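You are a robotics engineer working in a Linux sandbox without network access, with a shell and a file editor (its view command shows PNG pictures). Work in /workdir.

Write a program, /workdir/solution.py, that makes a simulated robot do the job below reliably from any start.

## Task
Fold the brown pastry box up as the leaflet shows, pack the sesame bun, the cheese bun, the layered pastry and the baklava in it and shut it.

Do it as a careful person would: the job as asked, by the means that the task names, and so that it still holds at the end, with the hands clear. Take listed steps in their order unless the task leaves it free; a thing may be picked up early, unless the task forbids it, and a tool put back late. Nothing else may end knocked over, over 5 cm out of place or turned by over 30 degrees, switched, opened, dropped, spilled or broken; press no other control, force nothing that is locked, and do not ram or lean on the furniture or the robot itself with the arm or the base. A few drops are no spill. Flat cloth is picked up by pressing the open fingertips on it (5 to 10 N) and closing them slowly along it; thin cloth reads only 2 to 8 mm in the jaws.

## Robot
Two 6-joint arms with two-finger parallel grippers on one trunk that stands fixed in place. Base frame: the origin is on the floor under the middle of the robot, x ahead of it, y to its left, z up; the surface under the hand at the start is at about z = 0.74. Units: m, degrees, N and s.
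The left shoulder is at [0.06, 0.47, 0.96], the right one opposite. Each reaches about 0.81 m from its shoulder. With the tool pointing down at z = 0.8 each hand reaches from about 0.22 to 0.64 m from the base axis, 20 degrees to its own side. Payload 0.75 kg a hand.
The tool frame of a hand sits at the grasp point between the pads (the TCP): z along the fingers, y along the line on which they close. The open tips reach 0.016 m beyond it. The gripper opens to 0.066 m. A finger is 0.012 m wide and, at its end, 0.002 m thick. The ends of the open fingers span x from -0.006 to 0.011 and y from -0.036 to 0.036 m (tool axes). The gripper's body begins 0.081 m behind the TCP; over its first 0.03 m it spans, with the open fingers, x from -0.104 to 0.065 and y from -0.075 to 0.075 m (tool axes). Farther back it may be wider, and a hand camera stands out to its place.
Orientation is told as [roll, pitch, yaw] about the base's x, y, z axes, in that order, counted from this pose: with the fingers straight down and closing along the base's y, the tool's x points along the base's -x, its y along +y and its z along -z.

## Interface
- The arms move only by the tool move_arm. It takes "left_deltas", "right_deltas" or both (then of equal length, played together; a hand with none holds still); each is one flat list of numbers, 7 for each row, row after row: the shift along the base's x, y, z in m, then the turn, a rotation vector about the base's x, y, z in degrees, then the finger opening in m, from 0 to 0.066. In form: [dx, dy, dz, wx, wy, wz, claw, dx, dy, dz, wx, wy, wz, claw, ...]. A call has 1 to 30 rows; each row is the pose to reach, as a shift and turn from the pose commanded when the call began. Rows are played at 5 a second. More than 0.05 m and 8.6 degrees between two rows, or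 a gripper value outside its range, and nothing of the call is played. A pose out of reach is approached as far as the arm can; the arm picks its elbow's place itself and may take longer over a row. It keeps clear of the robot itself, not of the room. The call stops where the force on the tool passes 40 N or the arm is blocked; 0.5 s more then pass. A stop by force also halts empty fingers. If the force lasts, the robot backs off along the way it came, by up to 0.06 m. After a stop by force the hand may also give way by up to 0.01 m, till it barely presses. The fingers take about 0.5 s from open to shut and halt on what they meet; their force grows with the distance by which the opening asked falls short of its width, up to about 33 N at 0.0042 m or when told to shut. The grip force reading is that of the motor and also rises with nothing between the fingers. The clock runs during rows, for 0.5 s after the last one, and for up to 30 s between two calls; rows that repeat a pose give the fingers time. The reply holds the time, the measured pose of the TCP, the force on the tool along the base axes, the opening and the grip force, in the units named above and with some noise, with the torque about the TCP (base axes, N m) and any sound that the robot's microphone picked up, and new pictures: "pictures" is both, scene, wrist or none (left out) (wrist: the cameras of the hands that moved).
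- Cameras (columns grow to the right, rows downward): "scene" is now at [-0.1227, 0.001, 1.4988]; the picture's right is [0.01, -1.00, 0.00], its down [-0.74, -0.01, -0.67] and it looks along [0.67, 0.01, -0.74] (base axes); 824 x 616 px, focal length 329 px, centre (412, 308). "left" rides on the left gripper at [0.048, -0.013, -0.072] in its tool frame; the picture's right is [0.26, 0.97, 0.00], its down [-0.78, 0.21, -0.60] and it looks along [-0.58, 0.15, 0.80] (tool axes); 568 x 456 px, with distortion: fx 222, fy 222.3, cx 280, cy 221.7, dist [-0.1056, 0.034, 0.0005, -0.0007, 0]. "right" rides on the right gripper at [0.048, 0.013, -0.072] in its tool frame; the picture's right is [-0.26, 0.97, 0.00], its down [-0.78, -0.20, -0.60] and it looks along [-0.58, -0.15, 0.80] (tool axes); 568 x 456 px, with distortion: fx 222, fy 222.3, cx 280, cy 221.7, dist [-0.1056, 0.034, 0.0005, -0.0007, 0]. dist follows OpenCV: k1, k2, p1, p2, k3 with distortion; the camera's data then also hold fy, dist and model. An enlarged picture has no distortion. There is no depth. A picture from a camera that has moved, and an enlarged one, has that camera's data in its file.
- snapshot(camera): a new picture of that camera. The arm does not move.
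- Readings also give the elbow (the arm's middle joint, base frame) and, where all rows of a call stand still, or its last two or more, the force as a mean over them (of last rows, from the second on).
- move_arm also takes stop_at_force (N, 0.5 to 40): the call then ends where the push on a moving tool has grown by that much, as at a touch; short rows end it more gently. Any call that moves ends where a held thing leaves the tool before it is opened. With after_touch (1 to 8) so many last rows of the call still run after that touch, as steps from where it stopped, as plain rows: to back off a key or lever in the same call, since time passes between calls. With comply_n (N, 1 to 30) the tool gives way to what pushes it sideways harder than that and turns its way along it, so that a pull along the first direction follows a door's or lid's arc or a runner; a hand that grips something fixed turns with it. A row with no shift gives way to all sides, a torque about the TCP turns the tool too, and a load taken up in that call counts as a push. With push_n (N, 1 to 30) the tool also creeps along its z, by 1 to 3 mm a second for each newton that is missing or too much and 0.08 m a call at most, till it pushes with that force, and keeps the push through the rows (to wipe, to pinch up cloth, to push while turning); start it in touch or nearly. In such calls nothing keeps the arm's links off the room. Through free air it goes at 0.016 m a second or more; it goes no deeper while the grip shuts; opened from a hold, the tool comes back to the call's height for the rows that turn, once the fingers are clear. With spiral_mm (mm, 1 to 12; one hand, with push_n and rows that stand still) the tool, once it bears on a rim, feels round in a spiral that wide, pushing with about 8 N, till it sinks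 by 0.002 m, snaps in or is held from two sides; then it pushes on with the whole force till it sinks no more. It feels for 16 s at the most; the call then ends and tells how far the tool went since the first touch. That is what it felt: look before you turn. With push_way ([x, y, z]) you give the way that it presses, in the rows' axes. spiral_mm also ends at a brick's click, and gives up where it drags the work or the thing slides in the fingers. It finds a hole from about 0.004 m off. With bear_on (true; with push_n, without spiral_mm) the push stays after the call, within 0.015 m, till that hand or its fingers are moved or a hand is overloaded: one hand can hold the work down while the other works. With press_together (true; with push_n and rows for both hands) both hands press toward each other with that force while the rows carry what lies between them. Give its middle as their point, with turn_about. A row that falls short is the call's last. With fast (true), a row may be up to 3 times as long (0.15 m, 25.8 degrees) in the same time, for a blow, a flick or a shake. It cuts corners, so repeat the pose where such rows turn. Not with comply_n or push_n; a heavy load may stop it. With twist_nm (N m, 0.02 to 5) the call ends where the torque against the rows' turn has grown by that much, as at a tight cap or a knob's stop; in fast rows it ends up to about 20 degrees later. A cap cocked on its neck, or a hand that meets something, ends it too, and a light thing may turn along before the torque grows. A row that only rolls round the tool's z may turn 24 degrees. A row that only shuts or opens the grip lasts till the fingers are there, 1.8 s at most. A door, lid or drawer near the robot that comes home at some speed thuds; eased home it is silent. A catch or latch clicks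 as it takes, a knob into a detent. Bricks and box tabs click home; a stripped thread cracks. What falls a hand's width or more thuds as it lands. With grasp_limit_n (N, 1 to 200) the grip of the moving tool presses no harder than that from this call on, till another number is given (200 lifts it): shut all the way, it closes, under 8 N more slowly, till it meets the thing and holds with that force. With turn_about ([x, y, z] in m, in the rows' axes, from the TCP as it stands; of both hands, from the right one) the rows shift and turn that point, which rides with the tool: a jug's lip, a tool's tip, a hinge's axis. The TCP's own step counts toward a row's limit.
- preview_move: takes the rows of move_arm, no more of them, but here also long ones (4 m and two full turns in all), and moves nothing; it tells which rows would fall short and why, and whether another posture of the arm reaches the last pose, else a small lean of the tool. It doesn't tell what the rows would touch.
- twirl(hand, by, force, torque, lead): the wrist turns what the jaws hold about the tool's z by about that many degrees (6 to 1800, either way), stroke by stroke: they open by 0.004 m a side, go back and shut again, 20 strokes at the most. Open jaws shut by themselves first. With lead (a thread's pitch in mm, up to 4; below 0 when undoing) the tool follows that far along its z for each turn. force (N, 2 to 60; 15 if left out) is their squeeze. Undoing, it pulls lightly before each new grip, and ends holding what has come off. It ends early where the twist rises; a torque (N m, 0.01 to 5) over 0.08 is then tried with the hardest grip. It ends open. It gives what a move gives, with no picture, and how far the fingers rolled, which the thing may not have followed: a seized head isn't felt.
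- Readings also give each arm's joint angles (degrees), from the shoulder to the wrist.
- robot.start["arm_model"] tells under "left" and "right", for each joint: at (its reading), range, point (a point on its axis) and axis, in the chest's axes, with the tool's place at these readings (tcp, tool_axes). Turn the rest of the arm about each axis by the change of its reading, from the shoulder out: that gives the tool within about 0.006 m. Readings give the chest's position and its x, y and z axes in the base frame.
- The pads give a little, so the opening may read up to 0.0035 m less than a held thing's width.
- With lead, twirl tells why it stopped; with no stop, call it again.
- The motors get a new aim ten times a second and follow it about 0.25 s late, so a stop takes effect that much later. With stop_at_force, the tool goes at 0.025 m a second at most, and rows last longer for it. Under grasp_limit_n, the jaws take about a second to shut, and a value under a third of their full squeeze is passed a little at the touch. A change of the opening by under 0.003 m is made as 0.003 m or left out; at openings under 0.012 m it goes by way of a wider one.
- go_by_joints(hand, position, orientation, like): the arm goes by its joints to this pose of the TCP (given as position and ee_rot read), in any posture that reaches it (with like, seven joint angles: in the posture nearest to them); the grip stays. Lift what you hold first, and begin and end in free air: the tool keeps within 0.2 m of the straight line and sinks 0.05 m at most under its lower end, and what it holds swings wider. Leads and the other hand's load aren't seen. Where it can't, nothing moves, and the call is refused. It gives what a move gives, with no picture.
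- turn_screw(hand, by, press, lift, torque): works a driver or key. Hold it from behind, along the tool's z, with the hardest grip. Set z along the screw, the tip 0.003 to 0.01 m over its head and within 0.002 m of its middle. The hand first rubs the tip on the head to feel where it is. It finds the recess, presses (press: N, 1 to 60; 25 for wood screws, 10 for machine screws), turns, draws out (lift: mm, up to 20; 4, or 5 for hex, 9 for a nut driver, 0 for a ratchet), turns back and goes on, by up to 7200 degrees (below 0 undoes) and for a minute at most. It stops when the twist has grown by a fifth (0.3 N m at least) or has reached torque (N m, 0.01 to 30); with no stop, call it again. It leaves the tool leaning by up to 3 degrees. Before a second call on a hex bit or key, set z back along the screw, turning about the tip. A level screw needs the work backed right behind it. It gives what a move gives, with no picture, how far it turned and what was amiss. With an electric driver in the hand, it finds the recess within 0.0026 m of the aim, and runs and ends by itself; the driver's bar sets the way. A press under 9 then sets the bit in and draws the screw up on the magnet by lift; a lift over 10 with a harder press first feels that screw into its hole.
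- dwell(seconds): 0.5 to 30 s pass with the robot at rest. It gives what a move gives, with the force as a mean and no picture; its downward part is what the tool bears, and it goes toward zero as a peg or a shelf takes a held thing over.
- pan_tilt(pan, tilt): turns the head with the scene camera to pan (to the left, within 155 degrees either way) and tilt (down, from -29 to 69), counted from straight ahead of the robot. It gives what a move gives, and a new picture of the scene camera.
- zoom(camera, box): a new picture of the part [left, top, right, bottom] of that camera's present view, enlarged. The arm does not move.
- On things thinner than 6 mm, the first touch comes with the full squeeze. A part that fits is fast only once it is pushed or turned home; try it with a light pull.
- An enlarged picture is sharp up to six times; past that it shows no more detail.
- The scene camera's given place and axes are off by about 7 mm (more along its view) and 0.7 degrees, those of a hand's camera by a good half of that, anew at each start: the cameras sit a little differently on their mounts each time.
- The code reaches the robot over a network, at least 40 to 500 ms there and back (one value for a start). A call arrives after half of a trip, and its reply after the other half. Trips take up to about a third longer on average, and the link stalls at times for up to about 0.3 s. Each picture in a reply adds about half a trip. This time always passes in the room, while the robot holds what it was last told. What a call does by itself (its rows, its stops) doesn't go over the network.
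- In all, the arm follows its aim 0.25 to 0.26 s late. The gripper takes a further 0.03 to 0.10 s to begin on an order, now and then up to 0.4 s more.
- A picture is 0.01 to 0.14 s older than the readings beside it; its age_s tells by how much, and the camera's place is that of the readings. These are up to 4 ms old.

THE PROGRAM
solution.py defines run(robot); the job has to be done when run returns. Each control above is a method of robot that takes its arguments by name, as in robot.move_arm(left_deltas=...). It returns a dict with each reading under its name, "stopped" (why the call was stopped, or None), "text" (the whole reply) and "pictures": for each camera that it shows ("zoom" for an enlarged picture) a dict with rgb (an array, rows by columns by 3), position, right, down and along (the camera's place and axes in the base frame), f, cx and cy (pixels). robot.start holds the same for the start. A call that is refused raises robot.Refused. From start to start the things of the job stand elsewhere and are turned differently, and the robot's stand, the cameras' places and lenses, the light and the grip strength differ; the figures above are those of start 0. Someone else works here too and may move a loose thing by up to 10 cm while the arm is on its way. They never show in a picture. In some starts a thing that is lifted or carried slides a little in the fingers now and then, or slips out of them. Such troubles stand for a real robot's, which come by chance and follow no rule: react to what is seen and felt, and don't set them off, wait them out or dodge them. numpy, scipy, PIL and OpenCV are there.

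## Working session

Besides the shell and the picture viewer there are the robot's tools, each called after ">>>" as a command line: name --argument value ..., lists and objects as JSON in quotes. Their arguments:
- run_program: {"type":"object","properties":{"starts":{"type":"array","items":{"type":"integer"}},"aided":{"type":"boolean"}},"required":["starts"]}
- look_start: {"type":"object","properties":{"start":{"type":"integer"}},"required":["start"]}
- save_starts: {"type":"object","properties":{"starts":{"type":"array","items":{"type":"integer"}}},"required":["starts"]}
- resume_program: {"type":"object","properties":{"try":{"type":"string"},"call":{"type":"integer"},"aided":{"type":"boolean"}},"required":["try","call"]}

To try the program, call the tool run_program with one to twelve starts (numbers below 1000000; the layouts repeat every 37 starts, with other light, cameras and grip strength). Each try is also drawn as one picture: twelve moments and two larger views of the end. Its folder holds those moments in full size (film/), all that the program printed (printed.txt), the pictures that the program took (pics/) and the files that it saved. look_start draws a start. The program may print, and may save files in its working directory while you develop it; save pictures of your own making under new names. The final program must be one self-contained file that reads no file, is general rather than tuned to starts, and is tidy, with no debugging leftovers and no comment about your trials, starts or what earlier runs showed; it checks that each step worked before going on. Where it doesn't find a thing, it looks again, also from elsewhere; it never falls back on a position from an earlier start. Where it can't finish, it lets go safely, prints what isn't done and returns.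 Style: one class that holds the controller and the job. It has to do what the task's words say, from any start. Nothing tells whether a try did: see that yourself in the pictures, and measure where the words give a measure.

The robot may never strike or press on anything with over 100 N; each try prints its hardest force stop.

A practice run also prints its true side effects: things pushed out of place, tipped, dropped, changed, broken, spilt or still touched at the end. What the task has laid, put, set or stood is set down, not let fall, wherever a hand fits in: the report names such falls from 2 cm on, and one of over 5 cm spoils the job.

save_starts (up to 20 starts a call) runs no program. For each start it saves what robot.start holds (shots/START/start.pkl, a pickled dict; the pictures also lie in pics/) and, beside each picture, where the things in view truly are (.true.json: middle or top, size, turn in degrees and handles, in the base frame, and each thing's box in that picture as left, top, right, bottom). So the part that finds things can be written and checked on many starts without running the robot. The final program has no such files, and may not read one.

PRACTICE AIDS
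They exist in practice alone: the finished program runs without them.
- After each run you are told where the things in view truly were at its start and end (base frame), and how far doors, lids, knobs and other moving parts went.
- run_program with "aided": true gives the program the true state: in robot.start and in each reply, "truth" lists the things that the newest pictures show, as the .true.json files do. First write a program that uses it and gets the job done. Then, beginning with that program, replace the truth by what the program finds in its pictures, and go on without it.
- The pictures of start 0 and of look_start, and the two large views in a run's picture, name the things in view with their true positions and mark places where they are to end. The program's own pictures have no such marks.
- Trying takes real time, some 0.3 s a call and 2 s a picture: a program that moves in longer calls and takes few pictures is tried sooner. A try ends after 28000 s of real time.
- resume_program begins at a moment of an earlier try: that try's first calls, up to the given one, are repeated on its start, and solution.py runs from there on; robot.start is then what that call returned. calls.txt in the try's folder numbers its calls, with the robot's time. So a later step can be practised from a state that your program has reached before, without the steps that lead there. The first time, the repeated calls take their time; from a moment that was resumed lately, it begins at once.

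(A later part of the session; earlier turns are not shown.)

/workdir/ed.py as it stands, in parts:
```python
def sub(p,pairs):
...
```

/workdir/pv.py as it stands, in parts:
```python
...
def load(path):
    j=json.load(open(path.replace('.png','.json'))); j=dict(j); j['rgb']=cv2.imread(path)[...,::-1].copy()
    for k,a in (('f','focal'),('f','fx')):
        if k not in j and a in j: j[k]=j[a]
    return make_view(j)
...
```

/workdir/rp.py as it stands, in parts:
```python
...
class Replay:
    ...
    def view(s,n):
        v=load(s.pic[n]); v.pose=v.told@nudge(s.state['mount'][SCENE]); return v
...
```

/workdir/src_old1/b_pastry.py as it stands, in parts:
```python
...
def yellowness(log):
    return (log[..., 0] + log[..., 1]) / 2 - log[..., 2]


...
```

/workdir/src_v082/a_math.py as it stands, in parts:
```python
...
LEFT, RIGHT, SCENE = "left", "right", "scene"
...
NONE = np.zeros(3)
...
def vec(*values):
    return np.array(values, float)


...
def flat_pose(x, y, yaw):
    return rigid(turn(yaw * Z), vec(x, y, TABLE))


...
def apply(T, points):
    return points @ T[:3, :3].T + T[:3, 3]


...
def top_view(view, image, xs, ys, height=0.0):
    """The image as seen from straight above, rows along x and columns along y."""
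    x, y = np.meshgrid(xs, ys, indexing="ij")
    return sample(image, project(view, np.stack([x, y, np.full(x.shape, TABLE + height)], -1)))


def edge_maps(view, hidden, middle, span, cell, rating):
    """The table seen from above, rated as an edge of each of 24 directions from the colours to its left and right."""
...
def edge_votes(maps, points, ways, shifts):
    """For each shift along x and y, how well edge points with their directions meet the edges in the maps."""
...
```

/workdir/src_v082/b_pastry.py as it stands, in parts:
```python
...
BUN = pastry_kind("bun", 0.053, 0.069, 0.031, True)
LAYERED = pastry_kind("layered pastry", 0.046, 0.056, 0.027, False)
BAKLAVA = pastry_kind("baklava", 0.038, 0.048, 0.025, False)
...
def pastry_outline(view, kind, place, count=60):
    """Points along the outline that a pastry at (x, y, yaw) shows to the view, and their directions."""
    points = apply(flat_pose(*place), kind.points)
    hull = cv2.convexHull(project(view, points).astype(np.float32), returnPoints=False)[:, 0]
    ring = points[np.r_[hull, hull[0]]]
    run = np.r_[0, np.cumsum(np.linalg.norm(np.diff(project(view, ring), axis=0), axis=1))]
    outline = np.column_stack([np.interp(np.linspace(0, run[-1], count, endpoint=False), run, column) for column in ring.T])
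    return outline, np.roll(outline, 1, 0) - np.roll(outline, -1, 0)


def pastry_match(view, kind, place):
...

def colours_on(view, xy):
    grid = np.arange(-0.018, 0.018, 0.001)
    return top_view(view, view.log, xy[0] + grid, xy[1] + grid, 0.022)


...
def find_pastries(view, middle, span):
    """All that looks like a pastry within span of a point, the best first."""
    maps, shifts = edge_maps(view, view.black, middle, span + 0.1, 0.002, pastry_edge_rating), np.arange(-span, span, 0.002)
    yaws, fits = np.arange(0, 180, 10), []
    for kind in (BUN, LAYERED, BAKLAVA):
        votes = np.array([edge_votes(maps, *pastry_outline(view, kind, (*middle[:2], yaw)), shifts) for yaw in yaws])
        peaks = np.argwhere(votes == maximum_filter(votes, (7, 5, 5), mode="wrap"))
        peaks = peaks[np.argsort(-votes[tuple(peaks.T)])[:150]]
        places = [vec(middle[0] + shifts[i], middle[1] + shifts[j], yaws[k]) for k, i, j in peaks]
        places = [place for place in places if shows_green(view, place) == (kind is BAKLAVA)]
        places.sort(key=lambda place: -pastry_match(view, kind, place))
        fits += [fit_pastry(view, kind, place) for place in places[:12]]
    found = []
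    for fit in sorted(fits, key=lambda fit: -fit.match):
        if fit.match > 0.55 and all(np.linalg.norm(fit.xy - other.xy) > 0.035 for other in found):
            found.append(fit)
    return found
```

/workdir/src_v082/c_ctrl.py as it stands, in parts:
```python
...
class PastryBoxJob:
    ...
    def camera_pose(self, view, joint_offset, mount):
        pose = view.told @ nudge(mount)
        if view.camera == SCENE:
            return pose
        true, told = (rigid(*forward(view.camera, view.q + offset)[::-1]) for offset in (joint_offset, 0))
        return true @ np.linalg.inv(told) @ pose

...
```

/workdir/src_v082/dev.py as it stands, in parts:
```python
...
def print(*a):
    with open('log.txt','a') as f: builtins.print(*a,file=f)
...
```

```bash
cd /workdir && sed -n 1,539p src/a_math.py | grep -n "^def \|^[A-Z_, ]* =" | head -120
```

```text
18:LEFT, RIGHT, SCENE = "left", "right", "scene"
19:MIRROR, OTHER = {LEFT: -1, RIGHT: 1}, {LEFT: RIGHT, RIGHT: LEFT}
20:X, Y, Z = np.eye(3)
21:NONE = np.zeros(3)
22:TABLE = 0.74
23:PLATFORM_X, PLATFORM_Z = 0.18, 0.833      # front edge and top of the plate that carries the arms
28:def vec(*values):
32:def unit(v):
36:def cos_sin(degrees):
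40:def turn(rotvec):
44:def turn_between(to, start):
48:def about_y(a):
52:def about_z(a):
56:def tool_axes(along, closing):
63:def rigid(R, p):
64:    T = np.eye(4)
69:def nudge(six):
74:def flat_pose(x, y, yaw):
78:def yaw_of(pose):
82:def place_of(pose):
86:def apart(a, b):
92:def apply(T, points):
98:TOOL_DOWN = np.diag([-1.0, 1.0, -1.0])
99:UPPER_ARM, FOREARM, WRIST_TO_TCP = vec(0.06, 0, 0.3), 0.3, 0.1997
100:JOINT_RANGE = np.radians([[-175, 175], [-104, 70], [2, 178], [-175, 175], [-105, 126], [-175, 175]])
101:JOINT_FRICTION = np.radians([0.24, 0.03, 0.29, 0.1, 0.05, 0.27])    # lag behind the command
102:FRICTION_PER_SAG = vec(0, 0.53, 0.34, 0, 0, 0)                      # further lag under load
103:JOINT_SAG = np.radians([0, 2.64, 1.47, 5.71, 3.12, 0])              # per metre of the hand's lever
104:JOINT_STIFFNESS = vec(70, 250, 200, 60, 90, 10)                     # N m per radian
105:TIP_X, TIP_Z, TIP_HALF_WIDTH, TIP_THICKNESS = 0.003, 0.015, 0.005, 0.002
106:FULL_GAP = 0.066
107:CREEP = 1.2                                                         # way of a dragging fingertip per way of the card
108:HAND_CORNERS = np.array([(x, side * y, -behind) for side in (1, -1) for x, y, behind in (      # from the tip
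112:def shoulder(hand):
116:def forward(hand, q):
121:    R = forearm @ about_z(m * q[3]) @ about_y(q[4]) @ about_z(m * q[5])
125:def inverse(hand, p, R, near=None):
136:    M = (about_z(waist) @ about_y(pitch + elbow)).T @ R
146:def wrist_reach(hand, tip, R):
150:def clear_of_platform(tip, R):
155:def jacobian(hand, q, point):
167:def sag(hand, q):
173:CARD = 0.003
174:SIDE_X, END_Y, EAR_Y, WALL = 0.0865, 0.0915, 0.0884, 0.053
175:LID_X, LID_START, LID_END = 0.083, 0.1445, 0.319
177:SIDE, WING = {1: 7, -1: 8}, {1: 9, -1: 10}
178:EAR = {(1, -1): 11, (1, 1): 12, (-1, -1): 13, (-1, 1): 14}
181:def blank_panels():
207:PANELS = blank_panels()
208:SLOTS = [[(e * x, y) for x, y in ((0.03, -0.0872), (0.0665, -0.0872), (0.0665, -0.0832), (0.03, -0.0832))]
210:OUTLINES = [(i, panel[3]) for i, panel in enumerate(PANELS)] + [(-1, slot) for slot in SLOTS]
211:MAP_CORNER, MAP_SCALE = vec(-0.175, -0.25), 2000
214:def panel_map():
222:PANEL_MAP = panel_map()
225:def panel_at(xy):
231:def edge_samples():
249:EDGES = edge_samples()
252:def panel_poses(pose, folds):
257:        R = np.eye(3) + (c - 1) * (np.outer(way, way) + np.outer(Z, Z)) + s * (np.outer(Z, way) - np.outer(way, Z))
262:def card_points(pose, folds):
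263:    T = panel_poses(pose, folds)[EDGES.panel]
267:def angles_of(panel, low, high):
272:def lid_angles(low, high):
278:def front_angles(fronts, rolled):
285:def make_view(picture):
298:def patches(mask, width):
303:def project(view, points):
314:def sample(image, pixels, outside=0):
320:def yellowness(log):
324:def contrast_of(step):
330:def edge_points(view, poses):
332:    T = poses[EDGES.panel]
340:def in_sight(view, poses, points):
352:def edge_contrast(view, pose, folds, reach):
375:def fit_box(views, pose, folds, spread, free=(), fold_spread=20, reaches=(12, 8, 5, 3, 3)):
413:def support(views, pose, folds):
423:def with_angles(folds, angles):
429:def fit_on_table(views, pose, folds, free=(), reaches=(8, 5, 3, 3)):
435:def fit_place(views, pose, folds):
442:def creases_in(questions):
446:def sure_part(folds, questions):
451:def best_answers(views, pose, folds, states, count):
460:def fit_state(views, pose, folds, questions):
474:def top_view(view, image, xs, ys, height=0.0):
480:def edge_maps(view, hidden, middle, span, cell, rating):
490:def edge_votes(maps, points, ways, shifts):
502:def card_edge_rating(left, right):
507:def search_box(view, pose, folds, span, yaws):
523:def free_room(view):
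538:def room_at(room, points):
```

```bash
cd /workdir && ls runs/083_start42/pics | grep png | sed -n 1,45p | tr '\n' ' '; sed -n 350,385p runs/083_start42/calls.txt | cut -c1-200; cat mont.py; cat pv.py; cat runs/083_start42/printed.txt | head -30 | cut -c1-400
```

```text
316_zoom.png 327_zoom.png 336_zoom.png 345_zoom.png 353_zoom.png 363_zoom.png 367_zoom.png 375_zoom.png 376_zoom.png 377_zoom.png 378_zoom.png 382_right.png 384_right.png 394_zoom.png 395_zoom.png 397_zoom.png 401_right.png 403_right.png 410_zoom.png 411_zoom.png 412_zoom.png 413_zoom.png 417_right.png 419_right.png 427_zoom.png 428_zoom.png 429_zoom.png 430_zoom.png 434_right.png 436_right.png 440_zoom.png 441_zoom.png 442_zoom.png 443_zoom.png 448_right.png 450_right.png 454_zoom.png 455_zoom.png 456_zoom.png 457_zoom.png 461_right.png 463_right.png 467_zoom.png 468_zoom.png 469_zoom.png 350 982.6 s snapshot
351 984.5 s move_arm
352 984.8 s snapshot
353 987.0 s move_arm
354 990.1 s move_arm
355 993.0 s move_arm
356 994.6 s move_arm
357 995.7 s move_arm
358 1001.4 s move_arm
359 1001.6 s zoom
360 1004.1 s zoom
361 1006.6 s zoom
362 1008.0 s zoom
363 1015.8 s move_arm
364 1016.8 s move_arm
365 1018.2 s move_arm
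366 1018.4 s snapshot
367 1020.4 s move_arm
368 1020.6 s snapshot
369 1022.9 s move_arm
370 1026.0 s move_arm
371 1029.2 s move_arm
372 1031.0 s move_arm
373 1032.2 s move_arm
374 1038.2 s move_arm
375 1038.4 s zoom
376 1040.9 s zoom
377 1043.2 s zoom
378 1044.5 s zoom
379 1052.9 s move_arm
380 1053.9 s move_arm
381 1055.3 s move_arm
382 1055.5 s snapshot
383 1057.8 s move_arm
384 1058.0 s snapshot
385 1060.4 s move_arm
import sys
from PIL import Image
# usage: mont.py cols width files...
cols=int(sys.argv[1]); w=int(sys.argv[2]); fs=sys.argv[3:]
h=w*3//4
W=Image.new('RGB',(cols*w,-(-len(fs)//cols)*h))
for k,f in enumerate(fs):
    im=Image.open(f); im.thumbnail((w,h),Image.LANCZOS) if im.size[0]>w or im.size[1]>h else None
    W.paste(im,((k%cols)*w,(k//cols)*h))
W.save('/workdir/m.png')
from hm import *
import json,pickle
def load(path):
    j=json.load(open(path.replace('.png','.json'))); j=dict(j); j['rgb']=cv2.imread(path)[...,::-1].copy()
    for k,a in (('f','focal'),('f','fx')):
        if k not in j and a in j: j[k]=j[a]
    return make_view(j)
def kept(v):
    w=make_view(dict(rgb=cv2.imdecode(v['png'],1),position=v['pose'][:3,3],right=v['pose'][:3,0],down=v['pose'][:3,1],along=v['pose'][:3,2],f=v['focal'][0],fy=v['focal'][1],cx=v['centre'][0]+.5,cy=v['centre'][1]+.5,dist=v['lens'])); return w
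def true(s):
    T={}
    for f in glob.glob(f'shots/{s}/pics/*.true.json'):
        j=json.load(open(f)); j=j if isinstance(j,list) else j.get('things',j)
        for t in j: T[t['name']]=t
    return T
def start(s): return make_view(pickle.load(open(f'shots/{s}/start.pkl','rb'))['pictures']['scene'])
```

```bash
cd /workdir && P=runs/083_start42/pics; python3 mont.py 3 560 $P/413_zoom.png $P/417_right.png $P/419_right.png $P/430_zoom.png $P/434_right.png $P/436_right.png $P/443_zoom.png $P/448_right.png $P/450_right.png
```

```text
(no output)
```

View /workdir/m.png

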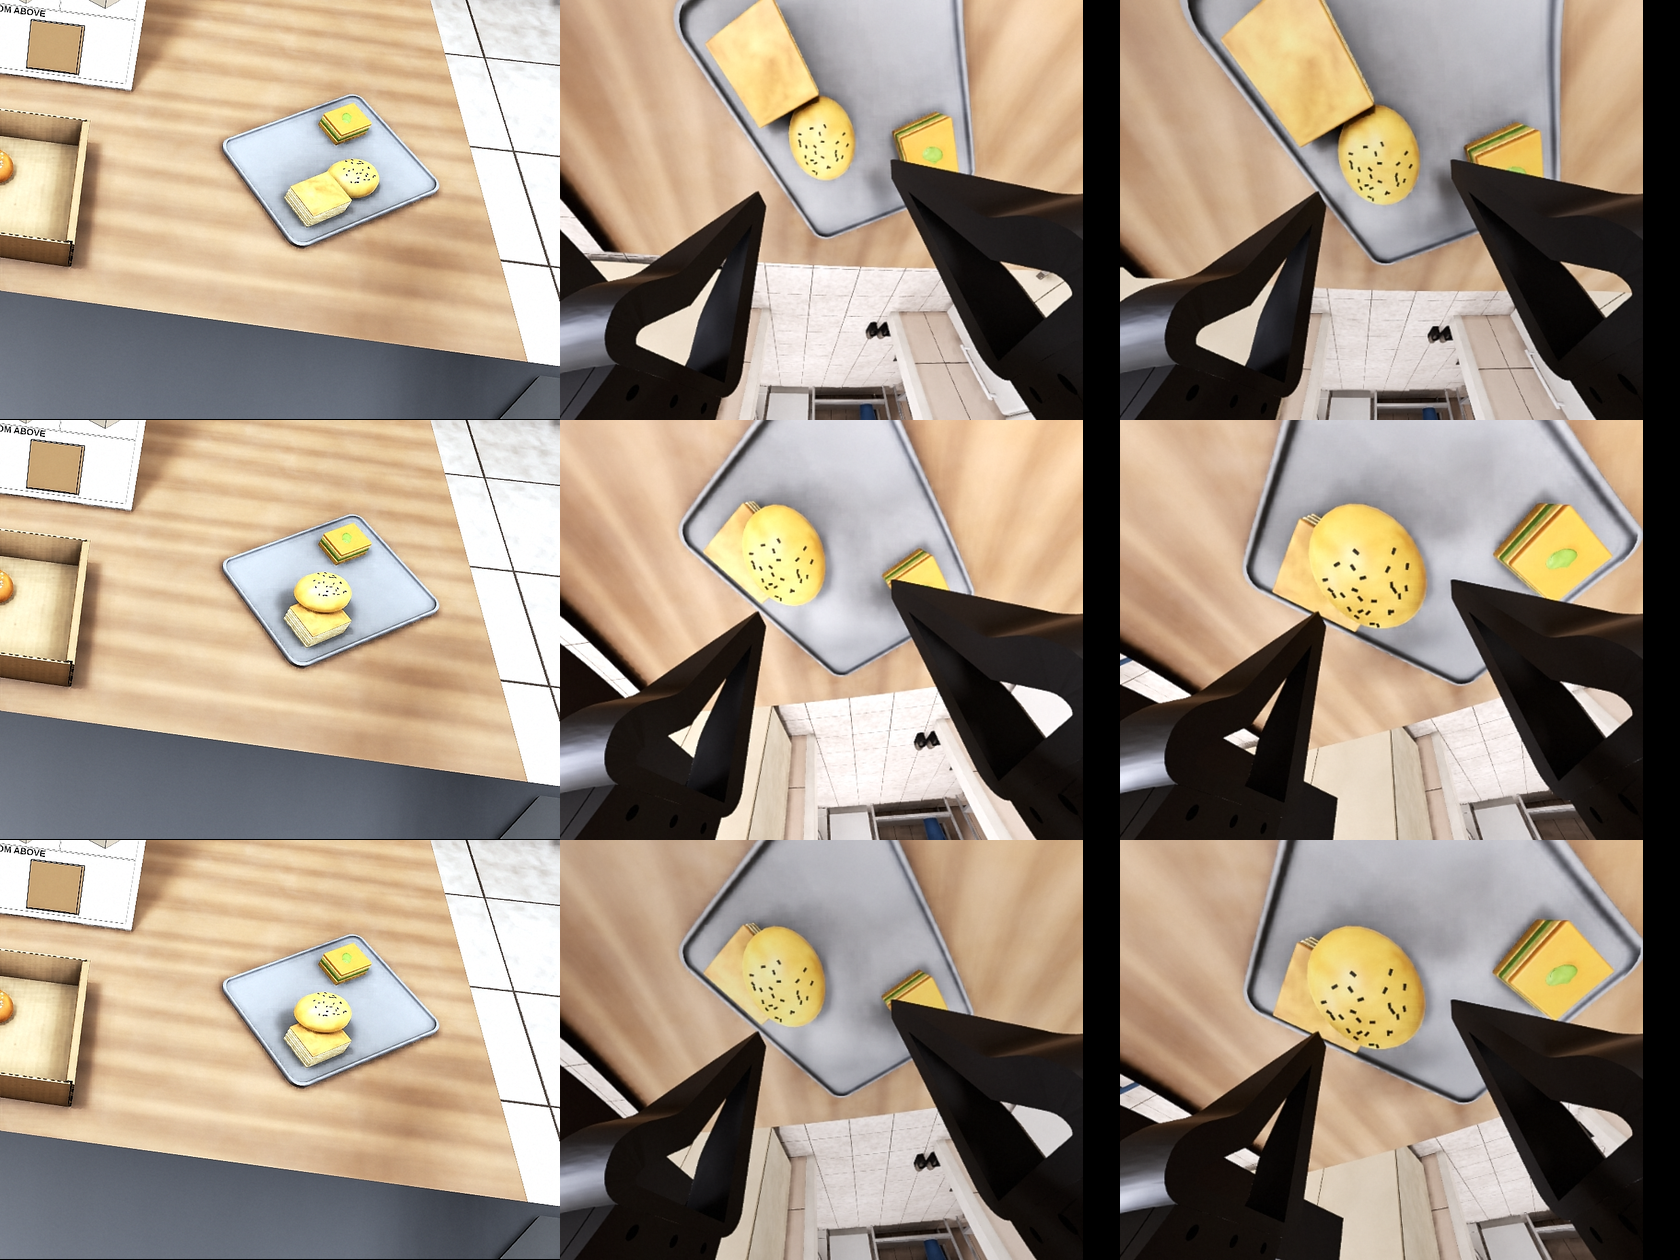

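```bash
cd /workdir && sed -n 283,330p src/a_math.py; sed -n 472,539p src/a_math.py; cat hm.py | head -30; cat ed.py; cat rp.py
```

```text
# ---------------------------------------------------------------- pictures

def make_view(picture):
    """A picture with its camera as the robot tells it, made ready for finding edges."""
    u, _, v = np.linalg.svd(np.array([picture["right"], picture["down"], picture["along"]], float).T)
    told = rigid(u @ v, picture["position"])
    rgb = np.ascontiguousarray(picture["rgb"][..., :3])
    log, red, lens = np.log(cv2.GaussianBlur(rgb.astype(np.float32), (0, 0), 0.8) + 12), rgb[..., 0], picture.get("dist")
    robot = np.maximum(patches((yellowness(log) < 0.27) & (red < 130), 7), patches(red < 50, 23))
    return SimpleNamespace(
        told=told, pose=told, rgb=rgb, log=log, black=patches(red < 36, 7), hidden=robot,
        focal=vec(picture["f"], picture.get("fy") or picture["f"]), centre=vec(picture["cx"], picture["cy"]) - 0.5,
        lens=np.zeros(5) if lens is None else np.array(lens, float))


def patches(mask, width):
    """The parts of a mask that are at least so many pixels wide, with a margin."""
    return cv2.dilate(cv2.morphologyEx(mask.astype(np.float32), cv2.MORPH_OPEN, np.ones((width, width))), np.ones((9, 9)))


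def project(view, points):
    d = (points - view.pose[:3, 3]) @ view.pose[:3, :3]
    depth = np.maximum(d[..., 2], 1e-3)
    x, y = d[..., 0] / depth, d[..., 1] / depth
    r = np.minimum(x * x + y * y, 4.0)
    k1, k2, p1, p2, k3 = view.lens
    radial = 1 + r * (k1 + r * (k2 + r * k3))
    bent = [x * radial + 2 * p1 * x * y + p2 * (r + 2 * x * x), y * radial + p1 * (r + 2 * y * y) + 2 * p2 * x * y]
    return np.stack(bent, -1) * view.focal + view.centre


def sample(image, pixels, outside=0):
    pixels = pixels.astype(np.float32)
    return cv2.remap(image, pixels[..., 0], pixels[..., 1], cv2.INTER_LINEAR,
                     borderMode=cv2.BORDER_CONSTANT, borderValue=outside)


def yellowness(log):
    return (log[..., 0] + log[..., 1]) / 2 - log[..., 2]


def contrast_of(step):
    """Strength of a step in log colour; a change of hue counts more than one of brightness."""
    grey = step.mean(-1)
    return np.sqrt(grey ** 2 + 4 * ((step - grey[..., None]) ** 2).sum(-1))


def edge_points(view, poses):


def top_view(view, image, xs, ys, height=0.0):
    """The image as seen from straight above, rows along x and columns along y."""
    x, y = np.meshgrid(xs, ys, indexing="ij")
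    return sample(image, project(view, np.stack([x, y, np.full(x.shape, TABLE + height)], -1)))


def edge_maps(view, hidden, middle, span, cell, rating):
    """The table seen from above, rated as an edge of each of 24 directions from the colours to its left and right."""
    xs, ys = (np.arange(-span, span, cell) + x for x in middle[:2])
    seen = cv2.erode(top_view(view, 1 - hidden, xs, ys), np.ones((5, 5))) > 0.5
    sides = [cv2.GaussianBlur(top_view(view, view.log, xs - s * cell, ys + c * cell), (0, 0), 0.7)
             for c, s in zip(*cos_sin(np.arange(0, 360, 15)))]
    edges = [cv2.dilate(edge * seen, np.ones((3, 3))) for edge in rating(np.array(sides), np.roll(sides, 12, 0))]
    return SimpleNamespace(edges=edges, seen=seen, corner=(xs[0], ys[0]), cell=cell, eye=view.pose[:3, 3])


def edge_votes(maps, points, ways, shifts):
    """For each shift along x and y, how well edge points with their directions meet the edges in the maps."""
    votes = np.zeros((len(shifts), len(shifts)))
    for ray, way in zip(points - maps.eye, ways):
        scale, way = (TABLE - maps.eye[2]) / min(ray[2], -0.01), way - ray * way[2] / min(ray[2], -0.01)
        rows, columns = (np.round((maps.eye[k] + (ray[k] + shifts) * scale - maps.corner[k]) / maps.cell).astype(int)
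                         for k in (0, 1))
        edge = maps.edges[round(np.degrees(np.arctan2(way[1], way[0])) / 15) % 24]
        votes += edge.take(rows, 0, mode="clip").take(columns, 1, mode="clip")
    return votes


def card_edge_rating(left, right):
    across = contrast_of(left - right)
    return np.clip((across - np.roll(across, 6, 0)) / 0.08, 0, 1)


def search_box(view, pose, folds, span, yaws):
    """Shifts and turns the model over the table and gives the poses that meet most edges of the picture."""
    maps = edge_maps(view, view.hidden, pose[:3, 3], span + 0.45, 0.003, card_edge_rating)
    maps.edges = [(edge - cv2.blur(edge, (21, 21))) * maps.seen for edge in maps.edges]
    shifts, found = np.arange(-span, span, 0.006), []
    for yaw in yaws:
        turned = rigid(turn(yaw * Z) @ pose[:3, :3], pose[:3, 3])
        poses = panel_poses(turned, folds)
        points, _, along = edge_points(view, poses)
        use = np.flatnonzero(in_sight(view, poses, points) & (~EDGES.crease | (np.abs(folds[EDGES.panel]) > 25)))[::2]
        votes = edge_votes(maps, points[use], along[use], shifts)
        i, j = np.unravel_index(votes.argmax(), votes.shape)
        found.append((votes[i, j], rigid(turned[:3, :3], turned[:3, 3] + vec(shifts[i], shifts[j], 0))))
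    return [place for _, place in sorted(found, key=lambda item: -item[0])[:4]]


def free_room(view):
    """A map of the distance from the grey and white things on the table, below 0 within them."""
    cell = 0.004
    xs, ys = np.arange(PLATFORM_X + 0.06, 0.85, cell), np.arange(-0.5, 0.75, cell)
    yellow, seen = top_view(view, yellowness(view.log), xs, ys), top_view(view, 1 - view.black, xs, ys) > 0.5
    grey = cv2.morphologyEx((seen & (yellow < 0.45 * np.median(yellow[seen]))).astype(np.uint8), cv2.MORPH_OPEN, np.ones((2, 2)))
    taken = np.zeros_like(grey)
    for contour in cv2.findContours(grey, cv2.RETR_EXTERNAL, cv2.CHAIN_APPROX_SIMPLE)[0]:
        hull = cv2.convexHull(contour)
        if cv2.contourArea(hull) * cell ** 2 > 0.004 and cv2.boundingRect(hull)[2] * cell < 0.7:
            cv2.fillConvexPoly(taken, hull, 1)
    outside, inside = (cv2.distanceTransform(mask, cv2.DIST_L2, 5) for mask in (1 - taken, taken))
    return SimpleNamespace(distance=np.minimum(outside - inside, 25) * np.float32(cell), corner=(ys[0], xs[0]), cell=cell)


def room_at(room, points):
    return sample(room.distance, ((points[:, 1::-1] - room.corner) / room.cell)[None], 1)[0]
# dev: offline hand model + clearance checks
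import glob,numpy as np
from scipy.spatial import cKDTree
exec(''.join(open(p).read() for p in sorted(glob.glob('src/[a-z]_*.py'))))
np.set_printoptions(precision=1,suppress=True,linewidth=200)
def blk(x,y,z,h=0.006):
    g=np.stack(np.meshgrid(*[np.linspace(a,b,max(2,int((b-a)/h)+1)) for a,b in (x,y,z)],indexing='ij'),-1)
    m=np.ones(g.shape[:3],bool); m[1:-1,1:-1,1:-1]=False; return g[m]
BODY=np.vstack([blk((-.033,.033),(-.075,.075),(-.125,-.097)),blk((-.035,.035),(-.035,.035),(-.24,-.125)),blk((-.104,-.06),(-.023,.023),(-.16,-.105)),blk((-.06,-.03),(-.02,.02),(-.175,-.15)),blk((.04,.065),(-.022,.022),(-.11,-.088))])
def fingers(gap):
    out=[]
    for d in np.arange(0,.097,.004):
        w=min(.005+d*.3,.028); t=min(.002+d*.42,.024)
        for s in (1,-1):
            out+= [(x,s*(gap/2+y),-d) for x in np.linspace(-w,w,2+int(w/.003)) for y in (0,t)]
    return np.array(out)
def cloud(p,R,gap,finger=0,body=False):
    pts=BODY if body else np.vstack([BODY,fingers(gap)])
    return p+(pts-[0,finger*gap/2,0])@R.T
def dist(a,b): return cKDTree(a).query(b)[0].min()
def job(x=.36,y=.17,yaw=0):
    b=PastryBoxJob.__new__(PastryBoxJob); b.box=flat_pose(x,y,yaw); b.folds=np.zeros(15); b.joint_offset={h:np.zeros(6) for h in MIRROR}
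    b.hands={h:SimpleNamespace(finger=0) for h in MIRROR}; return b
def card(b,folds=None,only=None):
    P=panel_poses(b.box,b.folds if folds is None else folds); g=np.stack(np.meshgrid(np.arange(-.14,.14,.003),np.arange(-.21,.37,.003)),-1).reshape(-1,2); l=panel_at(g)
    return np.vstack([apply(P[i],np.c_[g[l==i],np.zeros((l==i).sum())]) for i in (only or range(15))])
def qq(b,h,p,R,gap=0):
    q=b.posture(h,p,R,gap); return None if q is None else np.round(np.degrees(q)).astype(int)
def sub(p,pairs):
    s=open(p).read()
    for a,b in pairs:
        if isinstance(a,tuple):
            i=s.index(a[0]); j=s.index(a[1],i); s=s[:i]+b+s[j:]
        else:
            assert s.count(a)==1,(s.count(a),a); s=s.replace(a,b)
    open(p,'w').write(s)
# dev: replay looks of a run offline.  R=Replay('071_start7'); R.view(call) ; R.truth(call)
from pv import *
import re,base64,zlib
SN=['B','fw','top','in','bw','lid','flap','S+','S-','W+','W-','E+f','E+b','E-f','E-b']
class Replay:
    def __init__(s,run):
        s.d=d='runs/'+run; calls=[l.split() for l in open(d+'/calls.txt')]
        z=[int(c[0]) for c in calls if c[3]=='zoom']; pics=sorted(glob.glob(d+'/pics/*_zoom.png')); s.pic=dict(zip(z[-len(pics):],pics))
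        st=sorted(glob.glob(d+'/state_s[1-9].txt'))[0]; s.state=pickle.loads(zlib.decompress(base64.b64decode(open(st).read().split()[1])))
        s.looks={}
        for l in open(d+'/log.txt'):
            m=re.match(r'\s+> (\S*) \[(\d+)\] true \[(.*?)\] (\S+)',l)
            if m:
                f=np.zeros(15); e=np.zeros(15)
                for k,a,b in re.findall(r' (\S+?)=([-\d.]+)\??(?:/([-\d]+))?',l): f[SN.index(k)]=float(a); e[SN.index(k)]=float(b or a)
                s.looks[int(m[2])]=(m[1],flat_pose(*eval(m[3])[:2],float(m[4])),f,e)
    def view(s,n):
        v=load(s.pic[n]); v.pose=v.told@nudge(s.state['mount'][SCENE]); return v
def draw(v,pose,folds,col=(0,0,255)):
    im=v.rgb[...,::-1].copy(); P=panel_poses(pose,folds); a=edge_points(v,P)[0]; u=project(v,a[in_sight(v,P,a)])
    for x,y in u: cv2.circle(im,(int(x),int(y)),1,col,-1)
    return im
```

```bash
cd /workdir && cp -r src src_v083 && cat > e1.py <<'EOF'
from ed import sub
sub('src/b_pastry.py',[
('''    """Points along the outline that a pastry at (x, y, yaw) shows to the view, and their directions."""
    points = apply(flat_pose(*place), kind.points)
''','''    """Points along the outline that a pastry at (x, y, yaw, lift) shows to the view, and their directions."""
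    points = apply(flat_pose(*place[:3]), kind.points) + place[3] * Z
'''),
(('def colours_on(view, xy):','    found = []\n'),'''def colours_on(view, place):
    grid = np.arange(-0.018, 0.018, 0.001)
    return top_view(view, view.log, place[0] + grid, place[1] + grid, 0.022 + place[3])


def shows_green(view, place):
    """The baklava alone has green in it."""
    log = colours_on(view, place)
    return ((log[..., 1] - log[..., 0] > 0.04) & (yellowness(log) > 0.2)).mean() > 0.015


def fit_pastry(view, kind, place):
    steps = np.diag([0.001, 0.001, 3, 0])[:3]
    for size in (3, 1):
        result = minimize(lambda change: -pastry_match(view, kind, place + change @ steps), NONE, method="Nelder-Mead",
                          options=dict(initial_simplex=np.vstack([NONE, np.eye(3) * size]), xatol=0.2, fatol=0.002))
        place = place + result.x @ steps
    return SimpleNamespace(kind=kind, xy=place[:2], yaw=place[2], lift=place[3], match=-result.fun,
                           redness=np.mean(colours_on(view, place) @ vec(1, -1, 0)))


def find_pastries(view, middle, span, lift=0.0):
    """All that looks like a pastry within span of a point, the best first; lift is its height over the table."""
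    maps, shifts = edge_maps(view, view.black, middle, span + 0.13, 0.002, pastry_edge_rating), np.arange(-span, span, 0.002)
    yaws, fits = np.arange(0, 180, 10), []
    for kind in (BUN, LAYERED, BAKLAVA):
        votes = np.array([edge_votes(maps, *pastry_outline(view, kind, (*middle[:2], yaw, lift)), shifts) for yaw in yaws])
        peaks = np.argwhere(votes == maximum_filter(votes, (7, 5, 5), mode="wrap"))
        peaks = peaks[np.argsort(-votes[tuple(peaks.T)])[:150]]
        places = [vec(middle[0] + shifts[i], middle[1] + shifts[j], yaws[k], lift) for k, i, j in peaks]
        places = [place for place in places if shows_green(view, place) == (kind is BAKLAVA)]
        places.sort(key=lambda place: -pastry_match(view, kind, place))
        fits += [fit_pastry(view, kind, place) for place in places[:12]]
'''),
])
EOF
python3 e1.py && cat > t50.py <<'EOF'
from rp import *
import time
d='runs/083_start42'
st=pickle.loads(zlib.decompress(base64.b64decode(open(d+'/state_s7.txt').read().split()[1])))
b=job(); b.__dict__.update(st)
B=flat_pose(.3483,.0997,-.4)
for n,q,xyB in ((401,[14,20,107,1,53,66],(96,-462)),(403,[14,24,109,1,47,67],(96,-462)),(417,[21,19,109,1,52,87],(81,-420)),(419,[21,24,110,1,46,87],(81,-420)),(434,[25,21,105,0,52,105],(86,-387)),(436,[27,22,112,-1,44,124],(64,-389))):
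    v=load(d+'/pics/%d_right.png'%n); v.camera=RIGHT; v.q=np.radians(q); v.pose=b.camera_pose(v,b.joint_offset[RIGHT],b.mount[RIGHT])
    xy=apply(B,vec(*xyB,0)/1e3)[:2]
    for lift in (0,.007,.014,.021,.028,.035):
        t=time.time(); f=find_pastries(v,xy,0.035,lift)
        print(n,lift,[(p.kind.name[:3],'%.2f'%p.match,((vec(*p.xy,0)-B[:3,3])@B[:3,:3])[:2]*1000,round(p.yaw)) for p in f],'%.1fs'%(time.time()-t))
EOF
python3 t50.py | head -50
```

```text
401 0 [('bun', '0.97', array([  96.6, -462.2]), 32)] 0.9s
401 0.007 [('bun', '0.68', array([  95.3, -460.2]), 38)] 0.8s
401 0.014 [] 0.9s
401 0.021 [] 1.0s
401 0.028 [] 0.9s
401 0.035 [] 1.0s
403 0 [('bun', '0.98', array([  96.7, -462.7]), 33)] 0.9s
403 0.007 [('bun', '0.71', array([  96., -462.]), 28)] 0.9s
403 0.014 [] 0.9s
403 0.021 [] 1.1s
403 0.028 [] 0.9s
403 0.035 [] 1.1s
417 0 [('bun', '0.92', array([  81.4, -420.2]), 19), ('lay', '0.89', array([  40.7, -372.8]), 32)] 0.7s
417 0.007 [('bun', '0.71', array([  79.8, -417.1]), 26)] 0.7s
417 0.014 [] 0.7s
417 0.021 [] 0.7s
417 0.028 [('lay', '0.57', array([  39.3, -377.7]), 123)] 0.9s
417 0.035 [] 0.9s
419 0 [('bun', '0.89', array([  81.8, -420.8]), 19), ('lay', '0.80', array([  40.9, -372.8]), 33)] 0.9s
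419 0.007 [('bun', '0.66', array([  79.8, -416.7]), 27)] 0.7s
419 0.014 [] 0.8s
419 0.021 [] 1.0s
419 0.028 [] 1.2s
419 0.035 [] 0.9s
434 0 [('bun', '0.60', array([  64.8, -388.7]), 167)] 0.9s
434 0.007 [('bun', '0.61', array([  62.6, -372.9]), 31)] 0.6s
434 0.014 [('bun', '0.67', array([  64.9, -380.6]), 0)] 0.8s
434 0.021 [('bun', '0.71', array([  64.8, -376.8]), 4)] 0.8s
434 0.028 [('bun', '0.78', array([  64.4, -373.8]), 11)] 0.7s
434 0.035 [('bun', '0.65', array([  56.9, -366.4]), 76)] 0.8s
436 0 [('lay', '0.64', array([  39. , -372.6]), 32)] 0.9s
436 0.007 [('bun', '0.63', array([  63.5, -372.2]), 30)] 0.9s
436 0.014 [('bun', '0.65', array([  64.3, -373.5]), 21)] 0.8s
436 0.021 [('bun', '0.72', array([  65.4, -378.2]), 3)] 0.7s
436 0.028 [('bun', '0.82', array([  64.4, -374.1]), 11)] 0.7s
436 0.035 [('bun', '0.75', array([  61.1, -369.7]), 38)] 0.8s
```

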